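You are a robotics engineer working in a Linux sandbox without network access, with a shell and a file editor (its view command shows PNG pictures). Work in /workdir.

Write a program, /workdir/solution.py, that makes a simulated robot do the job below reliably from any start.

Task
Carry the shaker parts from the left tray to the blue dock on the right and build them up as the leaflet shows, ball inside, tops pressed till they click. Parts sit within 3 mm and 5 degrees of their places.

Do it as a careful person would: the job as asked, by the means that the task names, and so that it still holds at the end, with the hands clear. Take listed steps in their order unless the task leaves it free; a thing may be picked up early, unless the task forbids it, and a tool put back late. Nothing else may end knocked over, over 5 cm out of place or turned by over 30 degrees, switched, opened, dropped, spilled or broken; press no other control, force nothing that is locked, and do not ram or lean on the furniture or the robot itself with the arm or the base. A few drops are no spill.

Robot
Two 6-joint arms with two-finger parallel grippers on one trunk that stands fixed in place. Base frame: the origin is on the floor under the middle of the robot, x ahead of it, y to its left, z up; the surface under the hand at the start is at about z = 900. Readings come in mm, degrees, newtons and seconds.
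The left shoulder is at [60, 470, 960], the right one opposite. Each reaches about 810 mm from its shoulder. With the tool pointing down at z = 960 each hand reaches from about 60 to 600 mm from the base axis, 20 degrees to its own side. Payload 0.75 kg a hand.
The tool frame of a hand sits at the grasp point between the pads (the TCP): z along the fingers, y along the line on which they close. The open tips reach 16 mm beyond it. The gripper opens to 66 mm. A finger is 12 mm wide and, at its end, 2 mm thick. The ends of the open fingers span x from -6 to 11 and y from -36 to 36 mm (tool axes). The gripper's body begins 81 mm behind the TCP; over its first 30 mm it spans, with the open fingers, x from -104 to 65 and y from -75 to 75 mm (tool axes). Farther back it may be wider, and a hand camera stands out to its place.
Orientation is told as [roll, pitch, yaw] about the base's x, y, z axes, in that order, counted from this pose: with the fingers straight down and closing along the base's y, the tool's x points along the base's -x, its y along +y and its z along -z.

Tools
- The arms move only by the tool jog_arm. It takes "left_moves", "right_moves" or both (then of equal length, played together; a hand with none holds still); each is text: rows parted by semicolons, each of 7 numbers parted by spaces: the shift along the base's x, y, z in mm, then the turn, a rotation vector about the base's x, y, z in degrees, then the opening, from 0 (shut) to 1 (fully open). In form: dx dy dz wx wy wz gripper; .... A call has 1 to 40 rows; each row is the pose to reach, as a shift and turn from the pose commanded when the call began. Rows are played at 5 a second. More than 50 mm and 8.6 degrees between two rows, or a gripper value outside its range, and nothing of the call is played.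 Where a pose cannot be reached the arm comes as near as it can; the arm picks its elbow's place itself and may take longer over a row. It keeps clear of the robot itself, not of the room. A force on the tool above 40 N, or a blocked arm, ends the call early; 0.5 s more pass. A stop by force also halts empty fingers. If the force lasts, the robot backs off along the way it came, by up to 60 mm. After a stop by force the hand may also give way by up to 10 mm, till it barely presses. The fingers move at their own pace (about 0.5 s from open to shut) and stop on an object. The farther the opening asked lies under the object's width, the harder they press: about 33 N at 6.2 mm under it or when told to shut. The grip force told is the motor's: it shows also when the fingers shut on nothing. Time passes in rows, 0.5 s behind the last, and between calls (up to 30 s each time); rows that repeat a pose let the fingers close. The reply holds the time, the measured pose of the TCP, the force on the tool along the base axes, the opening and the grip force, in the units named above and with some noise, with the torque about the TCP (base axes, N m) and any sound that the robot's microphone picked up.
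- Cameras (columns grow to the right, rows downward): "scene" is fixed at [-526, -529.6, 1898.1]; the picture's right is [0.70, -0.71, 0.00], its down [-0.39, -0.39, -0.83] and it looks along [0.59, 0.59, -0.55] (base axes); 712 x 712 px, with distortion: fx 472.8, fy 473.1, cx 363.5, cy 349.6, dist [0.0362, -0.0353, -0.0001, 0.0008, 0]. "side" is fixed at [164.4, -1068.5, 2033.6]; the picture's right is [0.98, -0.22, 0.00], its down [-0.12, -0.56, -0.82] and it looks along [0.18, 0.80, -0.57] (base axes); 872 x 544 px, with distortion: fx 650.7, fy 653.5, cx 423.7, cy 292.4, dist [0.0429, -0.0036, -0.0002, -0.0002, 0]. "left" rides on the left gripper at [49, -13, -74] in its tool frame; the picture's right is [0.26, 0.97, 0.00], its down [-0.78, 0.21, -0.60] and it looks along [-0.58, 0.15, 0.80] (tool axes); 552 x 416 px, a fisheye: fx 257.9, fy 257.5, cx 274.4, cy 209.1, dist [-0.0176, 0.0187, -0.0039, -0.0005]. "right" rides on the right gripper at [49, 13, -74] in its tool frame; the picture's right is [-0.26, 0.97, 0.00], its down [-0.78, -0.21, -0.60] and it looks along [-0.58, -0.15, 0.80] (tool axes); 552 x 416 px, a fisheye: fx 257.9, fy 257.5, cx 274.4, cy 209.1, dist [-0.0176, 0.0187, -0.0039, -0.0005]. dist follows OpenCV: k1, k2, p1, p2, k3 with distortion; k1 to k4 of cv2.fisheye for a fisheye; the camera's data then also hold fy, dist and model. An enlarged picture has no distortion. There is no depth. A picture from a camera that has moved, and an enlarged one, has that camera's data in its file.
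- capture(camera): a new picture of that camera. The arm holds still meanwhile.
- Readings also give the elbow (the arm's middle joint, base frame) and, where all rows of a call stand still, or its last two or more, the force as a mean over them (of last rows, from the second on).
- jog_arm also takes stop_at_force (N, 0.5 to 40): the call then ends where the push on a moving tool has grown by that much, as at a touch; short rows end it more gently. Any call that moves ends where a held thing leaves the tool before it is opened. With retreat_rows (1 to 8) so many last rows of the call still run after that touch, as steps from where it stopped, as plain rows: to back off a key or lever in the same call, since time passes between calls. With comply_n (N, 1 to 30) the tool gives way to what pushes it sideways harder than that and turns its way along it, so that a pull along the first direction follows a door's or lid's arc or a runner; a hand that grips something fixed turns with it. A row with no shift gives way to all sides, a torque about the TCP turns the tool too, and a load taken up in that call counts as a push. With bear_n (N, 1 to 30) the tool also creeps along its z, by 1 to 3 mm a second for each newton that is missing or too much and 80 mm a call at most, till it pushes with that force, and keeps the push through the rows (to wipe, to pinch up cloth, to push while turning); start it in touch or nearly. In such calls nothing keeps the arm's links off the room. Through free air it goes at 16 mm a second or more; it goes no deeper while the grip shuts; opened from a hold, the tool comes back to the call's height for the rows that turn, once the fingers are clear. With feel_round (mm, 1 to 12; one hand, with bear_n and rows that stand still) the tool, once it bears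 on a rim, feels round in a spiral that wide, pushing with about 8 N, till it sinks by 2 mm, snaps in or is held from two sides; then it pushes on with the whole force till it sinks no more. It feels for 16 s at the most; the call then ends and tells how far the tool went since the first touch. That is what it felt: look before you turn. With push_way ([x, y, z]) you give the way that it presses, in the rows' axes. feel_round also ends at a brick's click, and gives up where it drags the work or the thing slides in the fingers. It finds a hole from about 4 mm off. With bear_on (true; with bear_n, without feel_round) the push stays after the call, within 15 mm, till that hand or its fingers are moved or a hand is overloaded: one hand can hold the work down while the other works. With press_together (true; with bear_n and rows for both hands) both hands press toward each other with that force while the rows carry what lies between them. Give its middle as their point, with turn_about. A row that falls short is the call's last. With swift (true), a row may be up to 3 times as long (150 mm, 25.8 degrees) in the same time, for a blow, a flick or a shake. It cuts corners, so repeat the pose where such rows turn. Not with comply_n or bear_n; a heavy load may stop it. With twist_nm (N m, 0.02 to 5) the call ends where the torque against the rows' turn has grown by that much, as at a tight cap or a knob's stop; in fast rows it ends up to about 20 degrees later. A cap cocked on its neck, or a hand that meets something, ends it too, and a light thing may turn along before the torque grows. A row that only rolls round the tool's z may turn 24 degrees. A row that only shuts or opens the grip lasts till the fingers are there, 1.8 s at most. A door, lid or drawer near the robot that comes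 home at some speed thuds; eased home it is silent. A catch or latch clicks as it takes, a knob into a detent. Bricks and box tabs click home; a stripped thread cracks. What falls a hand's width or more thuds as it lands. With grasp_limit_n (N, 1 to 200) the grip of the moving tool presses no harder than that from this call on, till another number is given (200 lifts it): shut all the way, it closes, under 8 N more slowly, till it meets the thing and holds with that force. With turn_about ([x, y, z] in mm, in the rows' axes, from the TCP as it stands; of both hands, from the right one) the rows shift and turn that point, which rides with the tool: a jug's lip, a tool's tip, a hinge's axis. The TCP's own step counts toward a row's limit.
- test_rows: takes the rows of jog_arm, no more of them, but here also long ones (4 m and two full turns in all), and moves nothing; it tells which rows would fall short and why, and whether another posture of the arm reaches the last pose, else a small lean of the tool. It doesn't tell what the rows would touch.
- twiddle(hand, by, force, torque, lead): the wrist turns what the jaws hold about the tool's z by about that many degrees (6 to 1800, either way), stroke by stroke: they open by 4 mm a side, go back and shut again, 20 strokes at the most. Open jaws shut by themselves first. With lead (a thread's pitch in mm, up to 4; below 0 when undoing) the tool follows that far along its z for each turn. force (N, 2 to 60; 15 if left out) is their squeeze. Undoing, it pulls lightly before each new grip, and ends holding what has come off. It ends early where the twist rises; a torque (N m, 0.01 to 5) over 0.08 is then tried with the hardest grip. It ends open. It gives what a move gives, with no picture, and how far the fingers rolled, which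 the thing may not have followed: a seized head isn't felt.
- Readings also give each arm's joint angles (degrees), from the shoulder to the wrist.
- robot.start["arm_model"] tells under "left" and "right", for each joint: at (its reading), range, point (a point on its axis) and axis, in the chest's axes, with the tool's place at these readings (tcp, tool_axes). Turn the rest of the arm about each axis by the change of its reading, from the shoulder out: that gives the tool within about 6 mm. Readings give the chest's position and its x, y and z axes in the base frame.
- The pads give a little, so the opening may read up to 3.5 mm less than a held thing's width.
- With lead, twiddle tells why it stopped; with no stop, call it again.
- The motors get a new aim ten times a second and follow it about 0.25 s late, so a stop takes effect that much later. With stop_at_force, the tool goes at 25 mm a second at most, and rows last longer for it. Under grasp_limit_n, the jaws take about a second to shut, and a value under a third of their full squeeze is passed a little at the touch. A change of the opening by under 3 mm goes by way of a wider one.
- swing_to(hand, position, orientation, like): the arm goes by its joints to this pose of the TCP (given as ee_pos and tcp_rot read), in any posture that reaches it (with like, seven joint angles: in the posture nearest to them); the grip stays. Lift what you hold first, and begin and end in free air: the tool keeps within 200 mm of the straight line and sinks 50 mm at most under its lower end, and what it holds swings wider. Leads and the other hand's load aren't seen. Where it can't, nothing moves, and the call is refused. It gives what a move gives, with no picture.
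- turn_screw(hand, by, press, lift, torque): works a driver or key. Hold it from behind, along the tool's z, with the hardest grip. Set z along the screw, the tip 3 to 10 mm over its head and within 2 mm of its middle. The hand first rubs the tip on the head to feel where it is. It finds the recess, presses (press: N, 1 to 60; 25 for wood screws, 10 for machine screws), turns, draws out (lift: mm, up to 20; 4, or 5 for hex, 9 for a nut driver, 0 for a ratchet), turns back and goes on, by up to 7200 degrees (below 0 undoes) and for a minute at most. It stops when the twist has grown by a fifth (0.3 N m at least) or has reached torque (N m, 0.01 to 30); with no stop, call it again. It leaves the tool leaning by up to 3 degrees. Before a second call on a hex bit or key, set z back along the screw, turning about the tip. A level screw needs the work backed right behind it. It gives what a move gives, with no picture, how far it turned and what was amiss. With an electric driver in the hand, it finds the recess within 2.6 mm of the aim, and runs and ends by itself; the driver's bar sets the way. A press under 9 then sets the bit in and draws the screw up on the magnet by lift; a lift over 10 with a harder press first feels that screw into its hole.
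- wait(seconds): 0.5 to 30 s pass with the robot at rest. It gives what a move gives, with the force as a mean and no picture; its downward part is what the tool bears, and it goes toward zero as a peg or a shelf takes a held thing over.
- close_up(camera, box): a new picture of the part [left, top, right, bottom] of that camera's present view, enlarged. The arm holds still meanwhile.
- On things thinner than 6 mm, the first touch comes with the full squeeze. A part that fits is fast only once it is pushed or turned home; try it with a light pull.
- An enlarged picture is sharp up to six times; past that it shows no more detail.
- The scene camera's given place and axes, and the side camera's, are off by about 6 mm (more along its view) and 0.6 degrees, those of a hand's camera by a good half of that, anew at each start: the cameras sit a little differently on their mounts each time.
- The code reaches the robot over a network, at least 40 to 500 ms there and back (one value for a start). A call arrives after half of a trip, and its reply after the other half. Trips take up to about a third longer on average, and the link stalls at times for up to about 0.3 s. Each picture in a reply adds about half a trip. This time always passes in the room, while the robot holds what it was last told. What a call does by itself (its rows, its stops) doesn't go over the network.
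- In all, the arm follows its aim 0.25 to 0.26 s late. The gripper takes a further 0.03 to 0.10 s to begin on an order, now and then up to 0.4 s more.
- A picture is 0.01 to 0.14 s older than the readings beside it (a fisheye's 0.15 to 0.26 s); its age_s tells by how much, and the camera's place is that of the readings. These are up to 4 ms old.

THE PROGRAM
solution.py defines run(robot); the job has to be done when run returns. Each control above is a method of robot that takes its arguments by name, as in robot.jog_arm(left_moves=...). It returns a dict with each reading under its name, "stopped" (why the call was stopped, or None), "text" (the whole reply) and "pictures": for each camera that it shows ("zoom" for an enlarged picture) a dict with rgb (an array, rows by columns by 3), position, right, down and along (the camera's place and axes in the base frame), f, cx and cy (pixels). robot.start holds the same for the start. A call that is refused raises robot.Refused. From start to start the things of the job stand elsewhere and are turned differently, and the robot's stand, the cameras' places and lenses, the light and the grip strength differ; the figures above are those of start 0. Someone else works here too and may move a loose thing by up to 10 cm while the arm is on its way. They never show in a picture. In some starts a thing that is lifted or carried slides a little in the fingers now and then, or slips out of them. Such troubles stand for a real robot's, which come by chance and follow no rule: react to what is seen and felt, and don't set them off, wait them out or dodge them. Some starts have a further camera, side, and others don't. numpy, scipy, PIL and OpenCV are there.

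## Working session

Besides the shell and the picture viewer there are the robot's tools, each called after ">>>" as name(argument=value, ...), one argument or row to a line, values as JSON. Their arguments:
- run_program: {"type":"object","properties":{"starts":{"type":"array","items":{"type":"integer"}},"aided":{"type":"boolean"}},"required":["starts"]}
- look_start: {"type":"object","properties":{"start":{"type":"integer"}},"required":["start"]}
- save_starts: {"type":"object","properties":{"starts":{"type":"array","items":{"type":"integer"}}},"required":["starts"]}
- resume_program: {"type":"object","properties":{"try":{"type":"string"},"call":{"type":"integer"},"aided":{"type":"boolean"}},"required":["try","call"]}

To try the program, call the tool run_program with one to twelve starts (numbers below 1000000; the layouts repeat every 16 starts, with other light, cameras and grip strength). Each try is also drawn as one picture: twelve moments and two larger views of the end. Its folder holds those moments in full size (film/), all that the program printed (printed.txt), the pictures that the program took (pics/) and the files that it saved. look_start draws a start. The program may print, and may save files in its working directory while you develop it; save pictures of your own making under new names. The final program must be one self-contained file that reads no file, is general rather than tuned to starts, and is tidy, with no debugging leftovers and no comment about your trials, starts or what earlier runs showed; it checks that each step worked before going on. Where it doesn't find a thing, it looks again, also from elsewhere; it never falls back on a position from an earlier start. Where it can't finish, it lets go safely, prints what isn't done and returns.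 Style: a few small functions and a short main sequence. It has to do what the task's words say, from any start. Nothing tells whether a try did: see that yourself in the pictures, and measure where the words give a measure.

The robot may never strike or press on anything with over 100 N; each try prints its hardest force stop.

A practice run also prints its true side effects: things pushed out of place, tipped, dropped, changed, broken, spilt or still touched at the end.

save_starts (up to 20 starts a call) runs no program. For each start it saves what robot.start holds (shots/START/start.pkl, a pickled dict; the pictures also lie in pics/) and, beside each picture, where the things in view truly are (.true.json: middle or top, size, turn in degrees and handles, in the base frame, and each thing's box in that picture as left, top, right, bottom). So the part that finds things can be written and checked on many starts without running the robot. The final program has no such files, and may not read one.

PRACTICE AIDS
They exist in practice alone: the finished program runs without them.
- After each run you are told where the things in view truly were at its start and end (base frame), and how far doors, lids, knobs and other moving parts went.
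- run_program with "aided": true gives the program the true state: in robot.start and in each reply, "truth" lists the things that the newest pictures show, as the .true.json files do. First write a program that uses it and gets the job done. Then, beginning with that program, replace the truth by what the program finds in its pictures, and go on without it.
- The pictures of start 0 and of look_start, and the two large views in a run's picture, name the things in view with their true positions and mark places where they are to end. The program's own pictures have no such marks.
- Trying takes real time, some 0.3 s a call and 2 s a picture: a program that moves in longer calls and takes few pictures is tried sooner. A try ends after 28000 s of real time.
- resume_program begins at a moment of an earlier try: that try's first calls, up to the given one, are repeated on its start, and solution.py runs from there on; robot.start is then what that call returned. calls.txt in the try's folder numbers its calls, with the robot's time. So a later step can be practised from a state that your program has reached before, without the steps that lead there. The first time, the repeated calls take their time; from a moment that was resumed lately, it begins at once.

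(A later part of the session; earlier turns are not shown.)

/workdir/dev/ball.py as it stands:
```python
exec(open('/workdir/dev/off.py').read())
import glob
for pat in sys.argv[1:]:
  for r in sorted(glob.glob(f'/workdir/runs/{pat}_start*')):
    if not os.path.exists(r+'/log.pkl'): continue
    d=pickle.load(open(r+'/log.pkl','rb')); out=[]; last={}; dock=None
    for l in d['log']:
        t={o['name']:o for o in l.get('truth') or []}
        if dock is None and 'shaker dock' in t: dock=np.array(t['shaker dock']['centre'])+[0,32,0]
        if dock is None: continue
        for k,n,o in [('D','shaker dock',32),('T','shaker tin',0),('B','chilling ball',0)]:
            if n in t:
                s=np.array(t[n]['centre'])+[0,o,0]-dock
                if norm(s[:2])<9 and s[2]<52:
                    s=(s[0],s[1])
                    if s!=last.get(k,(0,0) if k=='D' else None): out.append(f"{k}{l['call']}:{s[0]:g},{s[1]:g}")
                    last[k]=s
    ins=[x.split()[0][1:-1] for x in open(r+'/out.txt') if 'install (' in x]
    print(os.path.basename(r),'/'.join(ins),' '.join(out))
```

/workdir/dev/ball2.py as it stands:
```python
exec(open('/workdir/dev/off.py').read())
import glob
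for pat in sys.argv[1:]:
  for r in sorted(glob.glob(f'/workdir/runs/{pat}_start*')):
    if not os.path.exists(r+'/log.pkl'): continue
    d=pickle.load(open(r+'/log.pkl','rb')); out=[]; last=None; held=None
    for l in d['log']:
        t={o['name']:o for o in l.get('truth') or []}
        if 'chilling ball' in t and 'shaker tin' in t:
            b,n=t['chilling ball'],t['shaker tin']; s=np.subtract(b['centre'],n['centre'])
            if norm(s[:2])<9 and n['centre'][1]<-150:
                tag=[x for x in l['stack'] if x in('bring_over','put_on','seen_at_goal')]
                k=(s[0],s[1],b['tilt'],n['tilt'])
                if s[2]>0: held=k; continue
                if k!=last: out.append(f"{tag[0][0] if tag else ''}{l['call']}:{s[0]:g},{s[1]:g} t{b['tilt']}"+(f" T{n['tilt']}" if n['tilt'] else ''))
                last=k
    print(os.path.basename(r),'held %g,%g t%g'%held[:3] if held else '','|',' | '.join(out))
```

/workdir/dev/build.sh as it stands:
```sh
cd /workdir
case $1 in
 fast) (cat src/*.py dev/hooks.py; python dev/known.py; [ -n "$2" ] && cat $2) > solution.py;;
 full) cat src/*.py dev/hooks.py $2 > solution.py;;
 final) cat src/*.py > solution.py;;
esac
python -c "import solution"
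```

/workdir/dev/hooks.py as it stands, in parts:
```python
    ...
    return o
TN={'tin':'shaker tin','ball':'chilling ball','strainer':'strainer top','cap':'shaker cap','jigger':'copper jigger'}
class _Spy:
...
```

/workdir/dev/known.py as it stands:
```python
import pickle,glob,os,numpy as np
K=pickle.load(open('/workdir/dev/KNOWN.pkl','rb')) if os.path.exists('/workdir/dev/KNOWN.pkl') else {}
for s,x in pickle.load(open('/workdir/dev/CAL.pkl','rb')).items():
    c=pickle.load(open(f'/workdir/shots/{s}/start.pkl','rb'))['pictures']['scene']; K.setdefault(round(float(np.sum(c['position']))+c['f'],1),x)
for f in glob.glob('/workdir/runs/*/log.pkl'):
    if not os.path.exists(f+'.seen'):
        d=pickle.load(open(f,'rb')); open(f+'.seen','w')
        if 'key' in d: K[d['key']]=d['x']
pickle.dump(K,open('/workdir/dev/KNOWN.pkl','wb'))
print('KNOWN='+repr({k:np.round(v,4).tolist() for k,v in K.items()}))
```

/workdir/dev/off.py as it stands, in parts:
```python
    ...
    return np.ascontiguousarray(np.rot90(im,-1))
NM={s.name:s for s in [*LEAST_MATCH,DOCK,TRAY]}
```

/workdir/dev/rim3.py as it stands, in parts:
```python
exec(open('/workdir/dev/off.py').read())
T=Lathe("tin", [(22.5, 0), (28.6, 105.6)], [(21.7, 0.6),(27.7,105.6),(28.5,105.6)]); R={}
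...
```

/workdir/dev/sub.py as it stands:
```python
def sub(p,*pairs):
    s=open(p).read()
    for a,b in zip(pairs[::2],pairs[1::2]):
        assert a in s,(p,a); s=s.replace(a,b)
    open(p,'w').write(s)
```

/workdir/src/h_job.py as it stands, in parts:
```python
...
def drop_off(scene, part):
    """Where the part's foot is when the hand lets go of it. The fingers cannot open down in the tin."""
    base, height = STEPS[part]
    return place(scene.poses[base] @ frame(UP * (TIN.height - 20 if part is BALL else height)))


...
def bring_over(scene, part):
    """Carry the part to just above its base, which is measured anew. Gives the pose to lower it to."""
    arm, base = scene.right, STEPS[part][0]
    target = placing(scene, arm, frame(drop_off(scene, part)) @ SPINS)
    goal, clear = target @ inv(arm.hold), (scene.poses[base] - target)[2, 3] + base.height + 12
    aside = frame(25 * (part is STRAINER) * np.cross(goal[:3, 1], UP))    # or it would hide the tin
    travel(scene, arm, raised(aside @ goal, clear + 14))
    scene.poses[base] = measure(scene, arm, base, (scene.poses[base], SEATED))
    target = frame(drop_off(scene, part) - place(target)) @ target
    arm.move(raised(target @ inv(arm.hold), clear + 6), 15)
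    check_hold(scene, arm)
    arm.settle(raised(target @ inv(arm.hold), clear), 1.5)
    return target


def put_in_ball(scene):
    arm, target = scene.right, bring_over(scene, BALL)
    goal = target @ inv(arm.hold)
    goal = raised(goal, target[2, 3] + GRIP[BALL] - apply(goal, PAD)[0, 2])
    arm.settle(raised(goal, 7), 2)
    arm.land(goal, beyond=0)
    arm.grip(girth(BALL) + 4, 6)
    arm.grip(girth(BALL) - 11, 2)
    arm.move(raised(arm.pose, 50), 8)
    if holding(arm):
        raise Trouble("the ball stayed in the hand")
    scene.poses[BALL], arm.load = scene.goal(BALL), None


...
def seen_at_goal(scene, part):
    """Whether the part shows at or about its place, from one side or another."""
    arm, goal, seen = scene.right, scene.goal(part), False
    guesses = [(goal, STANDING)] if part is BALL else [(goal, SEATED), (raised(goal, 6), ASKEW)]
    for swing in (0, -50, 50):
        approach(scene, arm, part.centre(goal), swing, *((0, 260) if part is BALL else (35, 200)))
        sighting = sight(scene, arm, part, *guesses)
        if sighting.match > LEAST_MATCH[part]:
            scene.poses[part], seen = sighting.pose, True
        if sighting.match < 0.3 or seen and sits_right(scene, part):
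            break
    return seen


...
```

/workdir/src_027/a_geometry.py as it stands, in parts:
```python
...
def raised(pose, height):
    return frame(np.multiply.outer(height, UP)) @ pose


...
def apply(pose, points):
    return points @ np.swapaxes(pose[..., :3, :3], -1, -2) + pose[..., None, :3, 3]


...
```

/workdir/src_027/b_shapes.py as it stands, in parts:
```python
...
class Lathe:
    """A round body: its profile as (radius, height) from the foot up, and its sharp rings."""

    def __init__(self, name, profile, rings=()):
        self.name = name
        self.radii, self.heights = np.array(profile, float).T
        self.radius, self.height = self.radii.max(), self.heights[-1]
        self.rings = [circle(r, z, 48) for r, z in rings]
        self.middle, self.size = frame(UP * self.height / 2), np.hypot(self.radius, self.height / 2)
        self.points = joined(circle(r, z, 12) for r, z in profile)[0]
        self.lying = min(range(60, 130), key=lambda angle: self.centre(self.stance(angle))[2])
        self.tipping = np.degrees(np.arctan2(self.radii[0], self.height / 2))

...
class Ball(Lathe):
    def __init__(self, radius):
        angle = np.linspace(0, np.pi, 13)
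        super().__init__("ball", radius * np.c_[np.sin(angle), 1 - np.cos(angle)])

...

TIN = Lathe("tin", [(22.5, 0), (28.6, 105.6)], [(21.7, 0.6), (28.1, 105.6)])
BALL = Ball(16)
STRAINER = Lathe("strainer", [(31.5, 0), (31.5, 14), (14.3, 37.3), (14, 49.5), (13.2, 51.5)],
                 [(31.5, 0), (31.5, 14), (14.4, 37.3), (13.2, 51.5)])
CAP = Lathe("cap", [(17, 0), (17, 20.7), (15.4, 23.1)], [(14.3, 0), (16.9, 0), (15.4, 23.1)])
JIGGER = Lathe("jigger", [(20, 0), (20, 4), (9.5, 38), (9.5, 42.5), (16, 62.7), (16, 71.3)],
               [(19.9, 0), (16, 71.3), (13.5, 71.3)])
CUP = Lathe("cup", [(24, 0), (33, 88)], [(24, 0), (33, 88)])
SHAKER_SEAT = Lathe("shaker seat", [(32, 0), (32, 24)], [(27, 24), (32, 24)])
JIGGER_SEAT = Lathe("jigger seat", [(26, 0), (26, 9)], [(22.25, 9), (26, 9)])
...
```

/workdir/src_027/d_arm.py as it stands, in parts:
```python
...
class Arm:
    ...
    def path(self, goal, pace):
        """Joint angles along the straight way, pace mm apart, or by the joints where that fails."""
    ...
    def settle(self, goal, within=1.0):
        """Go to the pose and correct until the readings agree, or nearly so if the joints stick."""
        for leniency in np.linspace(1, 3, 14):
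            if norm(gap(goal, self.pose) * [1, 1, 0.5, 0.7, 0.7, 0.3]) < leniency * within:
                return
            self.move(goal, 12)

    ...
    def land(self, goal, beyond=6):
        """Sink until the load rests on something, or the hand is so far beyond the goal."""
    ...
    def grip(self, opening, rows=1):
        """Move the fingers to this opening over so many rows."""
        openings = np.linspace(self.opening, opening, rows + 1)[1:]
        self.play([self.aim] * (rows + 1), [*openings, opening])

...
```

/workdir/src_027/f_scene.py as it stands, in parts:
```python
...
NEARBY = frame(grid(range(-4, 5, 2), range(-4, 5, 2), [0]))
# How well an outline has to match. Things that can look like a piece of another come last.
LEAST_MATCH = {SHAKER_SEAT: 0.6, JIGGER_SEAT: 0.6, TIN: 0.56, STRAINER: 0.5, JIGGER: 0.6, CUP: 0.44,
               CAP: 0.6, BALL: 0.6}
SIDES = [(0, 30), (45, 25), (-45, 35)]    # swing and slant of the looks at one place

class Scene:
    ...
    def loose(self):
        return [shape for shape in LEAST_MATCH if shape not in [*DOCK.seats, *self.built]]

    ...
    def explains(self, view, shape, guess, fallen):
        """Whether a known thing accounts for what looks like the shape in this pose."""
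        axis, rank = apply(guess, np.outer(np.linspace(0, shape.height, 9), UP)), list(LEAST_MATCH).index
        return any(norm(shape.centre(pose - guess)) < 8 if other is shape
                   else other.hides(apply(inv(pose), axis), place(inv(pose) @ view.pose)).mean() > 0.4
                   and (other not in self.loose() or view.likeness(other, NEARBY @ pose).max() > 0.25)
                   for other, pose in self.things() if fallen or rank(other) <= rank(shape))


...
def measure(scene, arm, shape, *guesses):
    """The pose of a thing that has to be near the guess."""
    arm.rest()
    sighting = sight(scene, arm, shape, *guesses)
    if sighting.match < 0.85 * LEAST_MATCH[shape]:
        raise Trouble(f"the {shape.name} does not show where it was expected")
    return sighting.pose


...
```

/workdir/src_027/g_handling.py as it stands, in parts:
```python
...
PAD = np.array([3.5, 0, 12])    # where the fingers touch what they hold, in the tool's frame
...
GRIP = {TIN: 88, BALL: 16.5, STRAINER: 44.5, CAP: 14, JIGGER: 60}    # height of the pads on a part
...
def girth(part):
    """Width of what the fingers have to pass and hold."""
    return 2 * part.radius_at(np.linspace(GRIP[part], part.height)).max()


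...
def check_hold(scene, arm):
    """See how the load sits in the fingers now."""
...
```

```bash
cd /workdir && grep -n "LEAST_MATCH" src/*.py dev/hooks.py dev/off.py && python - <<'E'
import sys,re; sys.path.insert(0,'dev')
from sub import sub
sub('src/b_shapes.py','''    def __init__(self, name, profile, rings=()):
        self.name = name
''','''    def __init__(self, name, profile, rings=(), least_match=0.6):
        self.name, self.least_match = name, least_match
''','''TIN = Lathe("tin", [(22.5, 0), (28.6, 105.6)], [(21.7, 0.6), (28.1, 105.6)])
''','''TIN = Lathe("tin", [(22.5, 0), (28.6, 105.6)], [(21.7, 0.6), (28.1, 105.6)], least_match=0.56)
MOUTH = Lathe("tin's mouth", [(22.5, 0), (28.6, 105.6)], [(27.7, 105.6), (28.5, 105.6)], least_match=0.5)
''','''(14.4, 37.3), (13.2, 51.5)])''','''(14.4, 37.3), (13.2, 51.5)], least_match=0.5)''',
'''[(24, 0), (33, 88)])''','''[(24, 0), (33, 88)], least_match=0.44)''')
sub('src/f_scene.py','''# How well an outline has to match. Things that can look like a piece of another come last.
LEAST_MATCH = {SHAKER_SEAT: 0.6, JIGGER_SEAT: 0.6, TIN: 0.56, STRAINER: 0.5, JIGGER: 0.6, CUP: 0.44,
               CAP: 0.6, BALL: 0.6}
''','''# Things that can look like a piece of another come last.
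SHAPES = [SHAKER_SEAT, JIGGER_SEAT, TIN, STRAINER, JIGGER, CUP, CAP, BALL]
''','for shape in LEAST_MATCH if','for shape in SHAPES if','list(LEAST_MATCH).index','SHAPES.index','LEAST_MATCH[shape]','shape.least_match')
sub('src/h_job.py','LEAST_MATCH[part]','part.least_match','measure(scene, arm, base, (scene','measure(scene, arm, MOUTH if base is TIN else base, (scene',
'''    arm, target = scene.right, bring_over(scene, BALL)
    goal = target @ inv(arm.hold)
    goal = raised(goal, target[2, 3] + GRIP[BALL] - apply(goal, PAD)[0, 2])
    arm.settle(raised(goal, 7), 2)
    arm.land(goal, beyond=0)
    arm.grip(girth(BALL) + 4, 6)
''','''    """Let the ball go in the very middle of the tin's mouth, where its outline shows best."""
    arm, target = scene.right, bring_over(scene, BALL)
    for short in (8, 0):
        goal = target @ inv(arm.hold)
        arm.land(raised(goal, target[2, 3] + GRIP[BALL] - apply(goal, PAD)[0, 2]), beyond=-short)
        check_hold(scene, arm)
    arm.grip(girth(BALL) + 4)
''')
sub('dev/off.py','[*LEAST_MATCH,','[*SHAPES,MOUTH,')
sub('dev/hooks.py',"TN={'tin':","TN={\"tin's mouth\":'shaker tin','tin':")
E
sed -n 40,66p src/h_job.py
```

```text
src/f_scene.py:10:LEAST_MATCH = {SHAKER_SEAT: 0.6, JIGGER_SEAT: 0.6, TIN: 0.56, STRAINER: 0.5, JIGGER: 0.6, CUP: 0.44,
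src/f_scene.py:46:        return [shape for shape in LEAST_MATCH if shape not in [*DOCK.seats, *self.built]]
src/f_scene.py:84:        axis, rank = apply(guess, np.outer(np.linspace(0, shape.height, 9), UP)), list(LEAST_MATCH).index
src/f_scene.py:162:    if sighting.match < 0.85 * LEAST_MATCH[shape]:
src/f_scene.py:172:        if glance.match > LEAST_MATCH[shape] - 0.1 and not scene.explains(view, shape, guess, fallen):
src/f_scene.py:176:            if sighting.match > LEAST_MATCH[shape] + 0.08 * fallen:
src/h_job.py:112:        if sighting.match > LEAST_MATCH[part]:
dev/off.py:39:NM={s.name:s for s in [*LEAST_MATCH,DOCK,TRAY]}

def bring_over(scene, part):
    """Carry the part to just above its base, which is measured anew. Gives the pose to lower it to."""
    arm, base = scene.right, STEPS[part][0]
    target = placing(scene, arm, frame(drop_off(scene, part)) @ SPINS)
    goal, clear = target @ inv(arm.hold), (scene.poses[base] - target)[2, 3] + base.height + 12
    aside = frame(25 * (part is STRAINER) * np.cross(goal[:3, 1], UP))    # or it would hide the tin
    travel(scene, arm, raised(aside @ goal, clear + 14))
    scene.poses[base] = measure(scene, arm, MOUTH if base is TIN else base, (scene.poses[base], SEATED))
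    target = frame(drop_off(scene, part) - place(target)) @ target
    arm.move(raised(target @ inv(arm.hold), clear + 6), 15)
    check_hold(scene, arm)
    arm.settle(raised(target @ inv(arm.hold), clear), 1.5)
    return target


def put_in_ball(scene):
    """Let the ball go in the very middle of the tin's mouth, where its outline shows best."""
    arm, target = scene.right, bring_over(scene, BALL)
    for short in (8, 0):
        goal = target @ inv(arm.hold)
        arm.land(raised(goal, target[2, 3] + GRIP[BALL] - apply(goal, PAD)[0, 2]), beyond=-short)
        check_hold(scene, arm)
    arm.grip(girth(BALL) + 4)
    arm.grip(girth(BALL) - 11, 2)
    arm.move(raised(arm.pose, 50), 8)
    if holding(arm):
```

```bash
cd /workdir && bash dev/build.sh fast
```

```text
(no output)
```

>>> run_program(
  starts=[330,11],
  aided=true,
)

```text
start 330: the program ran to its end; ended at 914 s after 638 calls; force stops 0; side effects: none; picture: runs/030_start330/film.png
truly, at the start (base frame, mm): shaker tin middle [475.0, 257.0, 957.0], turned -111.0 degrees; chilling ball middle [574.0, 243.0, 920.0], turned 158.0 degrees; copper jigger middle [553.0, 13.0, 935.0], turned 98.0 degrees; strainer top middle [418.0, 80.0, 930.0], turned -111.0 degrees; shaker cap middle [513.0, 143.0, 915.0], turned -161.0 degrees; tall glass middle [450.0, 640.0, 975.0], turned -90.0 degrees; plastic cup middle [410.0, 510.0, 944.0], turned 60.0 degrees; lid middle [630.0, 650.0, 1129.0], turned -70.0 degrees; orange juice bottle middle [630.0, 650.0, 1016.0], turned -70.0 degrees; plastic cup middle [520.0, 500.0, 944.0], turned -40.0 degrees; drying tray middle [483.0, 152.0, 906.0], turned -111.0 degrees; plastic cup middle [450.0, 410.0, 944.0], turned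 -90.0 degrees; jigger middle [650.0, 530.0, 944.0], turned -90.0 degrees; lane three send button middle [657.0, -130.0, 902.0], slid to -0.0 (shut 0.0, open 2.0); plastic cup middle [560.0, 410.0, 944.0], turned 10.0 degrees
truly, at the end (base frame, mm): shaker tin middle [471.0, -438.0, 969.0], turned 167.0 degrees; chilling ball middle [471.0, -437.0, 936.0], turned 163.0 degrees; copper jigger middle [471.0, -515.0, 951.0], turned 120.0 degrees; strainer top middle [471.0, -438.0, 1039.0], turned -152.0 degrees; shaker cap middle [471.0, -438.0, 1062.0], turned 133.0 degrees; plastic cup middle [410.0, 510.0, 944.0], turned 60.0 degrees; plastic cup middle [450.0, 410.0, 944.0], turned -90.0 degrees; shaker dock middle [470.0, -470.0, 920.0], turned -90.0 degrees; tall glass middle [450.0, 640.0, 975.0], turned -90.0 degrees; plastic cup middle [520.0, 500.0, 944.0], turned -40.0 degrees; plastic cup middle [560.0, 410.0, 944.0], turned 10.0 degrees; lid middle [630.0, 650.0, 1129.0], turned -70.0 degrees
truly, parts that move: lane three send button slides from 0 (shut) to 2 (open) mm: -0 at the start, -0 to -0 on the way, -0 at the end; lane two send button slides from 0 (shut) to 2 (open) mm: -0 at the start, -0 to -0 on the way, -0 at the end; lane one send button slides from 0 (shut) to 2 (open) mm: -0 at the start, -0 to -0 on the way, -0 at the end; lane four send button slides from 0 (shut) to 2 (open) mm: -0 at the start, -0 to -0 on the way, -0 at the end; lane five send button slides from 0 (shut) to 2 (open) mm: -0 at the start, -0 to -0 on the way, -0 at the end; lane six send button slides from 0 (shut) to 2 (open) mm: -0 at the start, -0 to -0 on the way, -0 at the end
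Mishap: the left arm was stopped: stopped in row 6 (left hand): the held thing left the tool; the commanded pose is now the measured one.
The shaker is built.

start 11: the program ran to its end; ended at 852 s after 604 calls; force stops 0; side effects: none; picture: runs/030_start11/film.png
truly, at the start (base frame, mm): shaker tin middle [324.0, 387.0, 957.0], turned 34.0 degrees; chilling ball middle [524.0, 407.0, 916.0], turned -58.0 degrees; copper jigger middle [319.0, 70.0, 935.0], turned -126.0 degrees; strainer top middle [313.0, 270.0, 930.0], turned 103.0 degrees; shaker cap middle [418.0, 314.0, 915.0], turned -22.0 degrees; drying tray middle [346.0, 341.0, 906.0], turned -90.0 degrees; shaker dock middle [370.0, -320.0, 920.0], turned -90.0 degrees; plastic cup middle [350.0, 560.0, 944.0], turned -90.0 degrees; lane two send button middle [571.0, 252.0, 902.0], slid to -0.0 (shut 0.0, open 2.0); plastic cup middle [460.0, 560.0, 944.0], turned 10.0 degrees; sponge middle [320.0, -760.0, 916.0]; lane five send button middle [579.0, -444.0, 902.0], slid to -0.0 (shut 0.0, open 2.0); plastic cup middle [310.0, 660.0, 944.0], turned 60.0 degrees; plastic cup middle [420.0, 650.0, 944.0], turned -40.0 degrees; lane one send button middle [600.0, 487.0, 902.0], slid to -0.0 (shut 0.0, open 2.0); lane three send button middle [557.0, 20.0, 902.0], slid to -0.0 (shut 0.0, open 2.0)
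truly, at the end (base frame, mm): shaker tin middle [371.0, -287.0, 969.0], turned -42.0 degrees; chilling ball middle [371.0, -288.0, 936.0], turned -87.0 degrees; copper jigger middle [370.0, -364.0, 951.0], turned -104.0 degrees; strainer top middle [371.0, -287.0, 1039.0], turned 48.0 degrees; shaker cap middle [371.0, -287.0, 1062.0], turned -61.0 degrees; plastic cup middle [350.0, 560.0, 944.0], turned -90.0 degrees; drying tray middle [346.0, 341.0, 906.0], turned -90.0 degrees; shaker dock middle [370.0, -320.0, 920.0], turned -90.0 degrees; plastic cup middle [310.0, 660.0, 944.0], turned 60.0 degrees; plastic cup middle [460.0, 560.0, 944.0], turned 10.0 degrees; plastic cup middle [420.0, 650.0, 944.0], turned -40.0 degrees; sponge middle [320.0, -760.0, 916.0]; tall glass middle [350.0, 790.0, 975.0], turned -90.0 degrees
truly, parts that move: lane two send button slides from 0 (shut) to 2 (open) mm: -0 at the start, -0 to -0 on the way, -0 at the end; lane five send button slides from 0 (shut) to 2 (open) mm: -0 at the start, -0 to -0 on the way, -0 at the end; lane one send button slides from 0 (shut) to 2 (open) mm: -0 at the start, -0 to -0 on the way, -0 at the end; lane three send button slides from 0 (shut) to 2 (open) mm: -0 at the start, -0 to -0 on the way, -0 at the end; lane four send button slides from 0 (shut) to 2 (open) mm: -0 at the start, -0 to -0 on the way, -0 at the end; shaker lid turns from 0 (shut) to 100 (open) degrees: 100 at the start, 100 to 100 on the way, 100 at the end; lane six send button slides from 0 (shut) to 2 (open) mm: -0 at the start, -0 to -0 on the way, -0 at the end
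The shaker is built.
```

```bash
cd /workdir; python dev/ball2.py 030; python dev/ball.py 030; for d in runs/030*; do grep -h "put_in_ball\|bring_over ball\|verify ball\|mouth\|put_on strainer\|bring_over strainer" $d/out.txt | sed 's/ d \[[^]]*\]//' | cut -c1-150; done
```

```text
030_start11 held 0,-1 t2 | s309:0,-1 t2 | p405:0,-1 t3 | s419:-1,-1 t2 | p522:0,-1 t2 | s533:0,-1 t3
030_start330 held 0,0 t1 | s255:0,0 t1 | p355:1,1 t0 | s367:1,1 t1 | p467:0,1 t1
030_start11 124/309/419/533/600 T114:2,1 T124:1,1 B309:1,0 B419:0,0 B522:1,0
030_start330 124/255/367/480/634 T115:1,0 B255:1,0 B355:2,1 B467:1,1
[271]   #75 r bring_over/put_in_ball tin's mouth 0.84 at [ 372.8 -285.6  969. ] lean 0.4 ([371.0, -287.0, 969.0], 0)
[274]   #76 r check_hold/bring_over ball 0.75 at [ 374.3 -285.2 1054.6] lean 0.3 ([371.0, -288.0, 1056.0], 1)
[293]   #77 r check_hold/put_in_ball ball 0.96 at [ 371.2 -286.2 1028.7] lean 0.3 ([369.0, -288.0, 1028.0], 1)
[302]   #78 r check_hold/put_in_ball ball 0.93 at [ 373.1 -285.9 1020.1] lean 1.0 ([371.0, -288.0, 1019.0], 2)
[309]   #79 r seen_at_goal/verify ball 0.95 at [ 373.5 -285.8  936.6] lean 0.4 ([371.0, -288.0, 936.0], 2)
[382]   #96 r bring_over/put_on tin's mouth 0.85 at [ 373.3 -285.8  969.2] lean 0.5 ([371.0, -287.0, 969.0], 0)
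[385]   #97 r check_hold/bring_over strainer 0.87 [0.87, 0.87] at [ 374.1 -285.5 1065.1] lean 0.7 ([372.0, -287.0, 1065.0], 1)
[405]   #98 r check_hold/put_on strainer 0.88 [0.88, 0.86] at [ 373.4 -285.6 1040.6] lean 0.6 ([371.0, -287.0, 1040.0], 1)
[500]   #116 r bring_over/put_on strainer 0.94 at [ 373.6 -285.3 1039.5] lean 0.3 ([371.0, -287.0, 1039.0], 0)
[210]   #47 r bring_over/put_in_ball tin's mouth 0.76 at [ 469.6 -434.5  969.3] lean 0.5 ([471.0, -438.0, 969.0], 0)
[213]   #48 r check_hold/bring_over ball 0.80 at [ 471.3 -434.6 1053.7] lean 0.3 ([470.0, -437.0, 1055.0], 2)
[238]   #49 r check_hold/put_in_ball ball 0.96 at [ 468.2 -433.1 1021.6] lean 0.8 ([469.0, -436.0, 1021.0], 1)
[248]   #50 r check_hold/put_in_ball ball 0.89 at [ 470.4 -434.5 1014.3] lean 1.8 ([471.0, -438.0, 1013.0], 1)
[255]   #51 r seen_at_goal/verify ball 1.00 at [ 471.1 -434.8  937.1] lean 0.5 ([471.0, -438.0, 936.0], 1)
[332]   #69 r bring_over/put_on tin's mouth 0.88 at [ 470.1 -434.6  969.5] lean 0.7 ([471.0, -438.0, 969.0], 0)
[335]   #70 r check_hold/bring_over strainer 0.94 [0.94, 0.94] at [ 470.9 -433.9 1066.8] lean 1.1 ([471.0, -437.0, 1066.0], 0)
[355]   #71 r check_hold/put_on strainer 0.92 [0.92, 0.92] at [ 471.  -434.4 1040.8] lean 0.7 ([472.0, -437.0, 1040.0], 0)
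[443]   #88 r bring_over/put_on strainer 0.89 at [ 470.1 -434.7 1039.9] lean 0.1 ([471.0, -438.0, 1039.0], 0)
```

```bash
cd /workdir && python - <<'E'
import sys,re; sys.path.insert(0,'dev')
from sub import sub
sub('src/h_job.py','''    """Let the ball go in the very middle of the tin's mouth, where its outline shows best."""
    arm, target = scene.right, bring_over(scene, BALL)
    for short in (8, 0):
        goal = target @ inv(arm.hold)
        arm.land(raised(goal, target[2, 3] + GRIP[BALL] - apply(goal, PAD)[0, 2]), beyond=-short)
        check_hold(scene, arm)
''','''    """Centre the ball in the tin's mouth, against which its outline shows best, and let it go."""
    arm, target = scene.right, bring_over(scene, BALL)
    target = raised(target, GRIP[BALL] - apply(inv(arm.hold), PAD)[0, 2])
    arm.land(target @ inv(arm.hold), beyond=-9)
    check_hold(scene, arm)
    arm.land(target @ inv(arm.hold), beyond=0)
''','TIN.height - 20 if','TIN.height - 19 if')
E
bash dev/build.sh full
```

```text
(no output)
```

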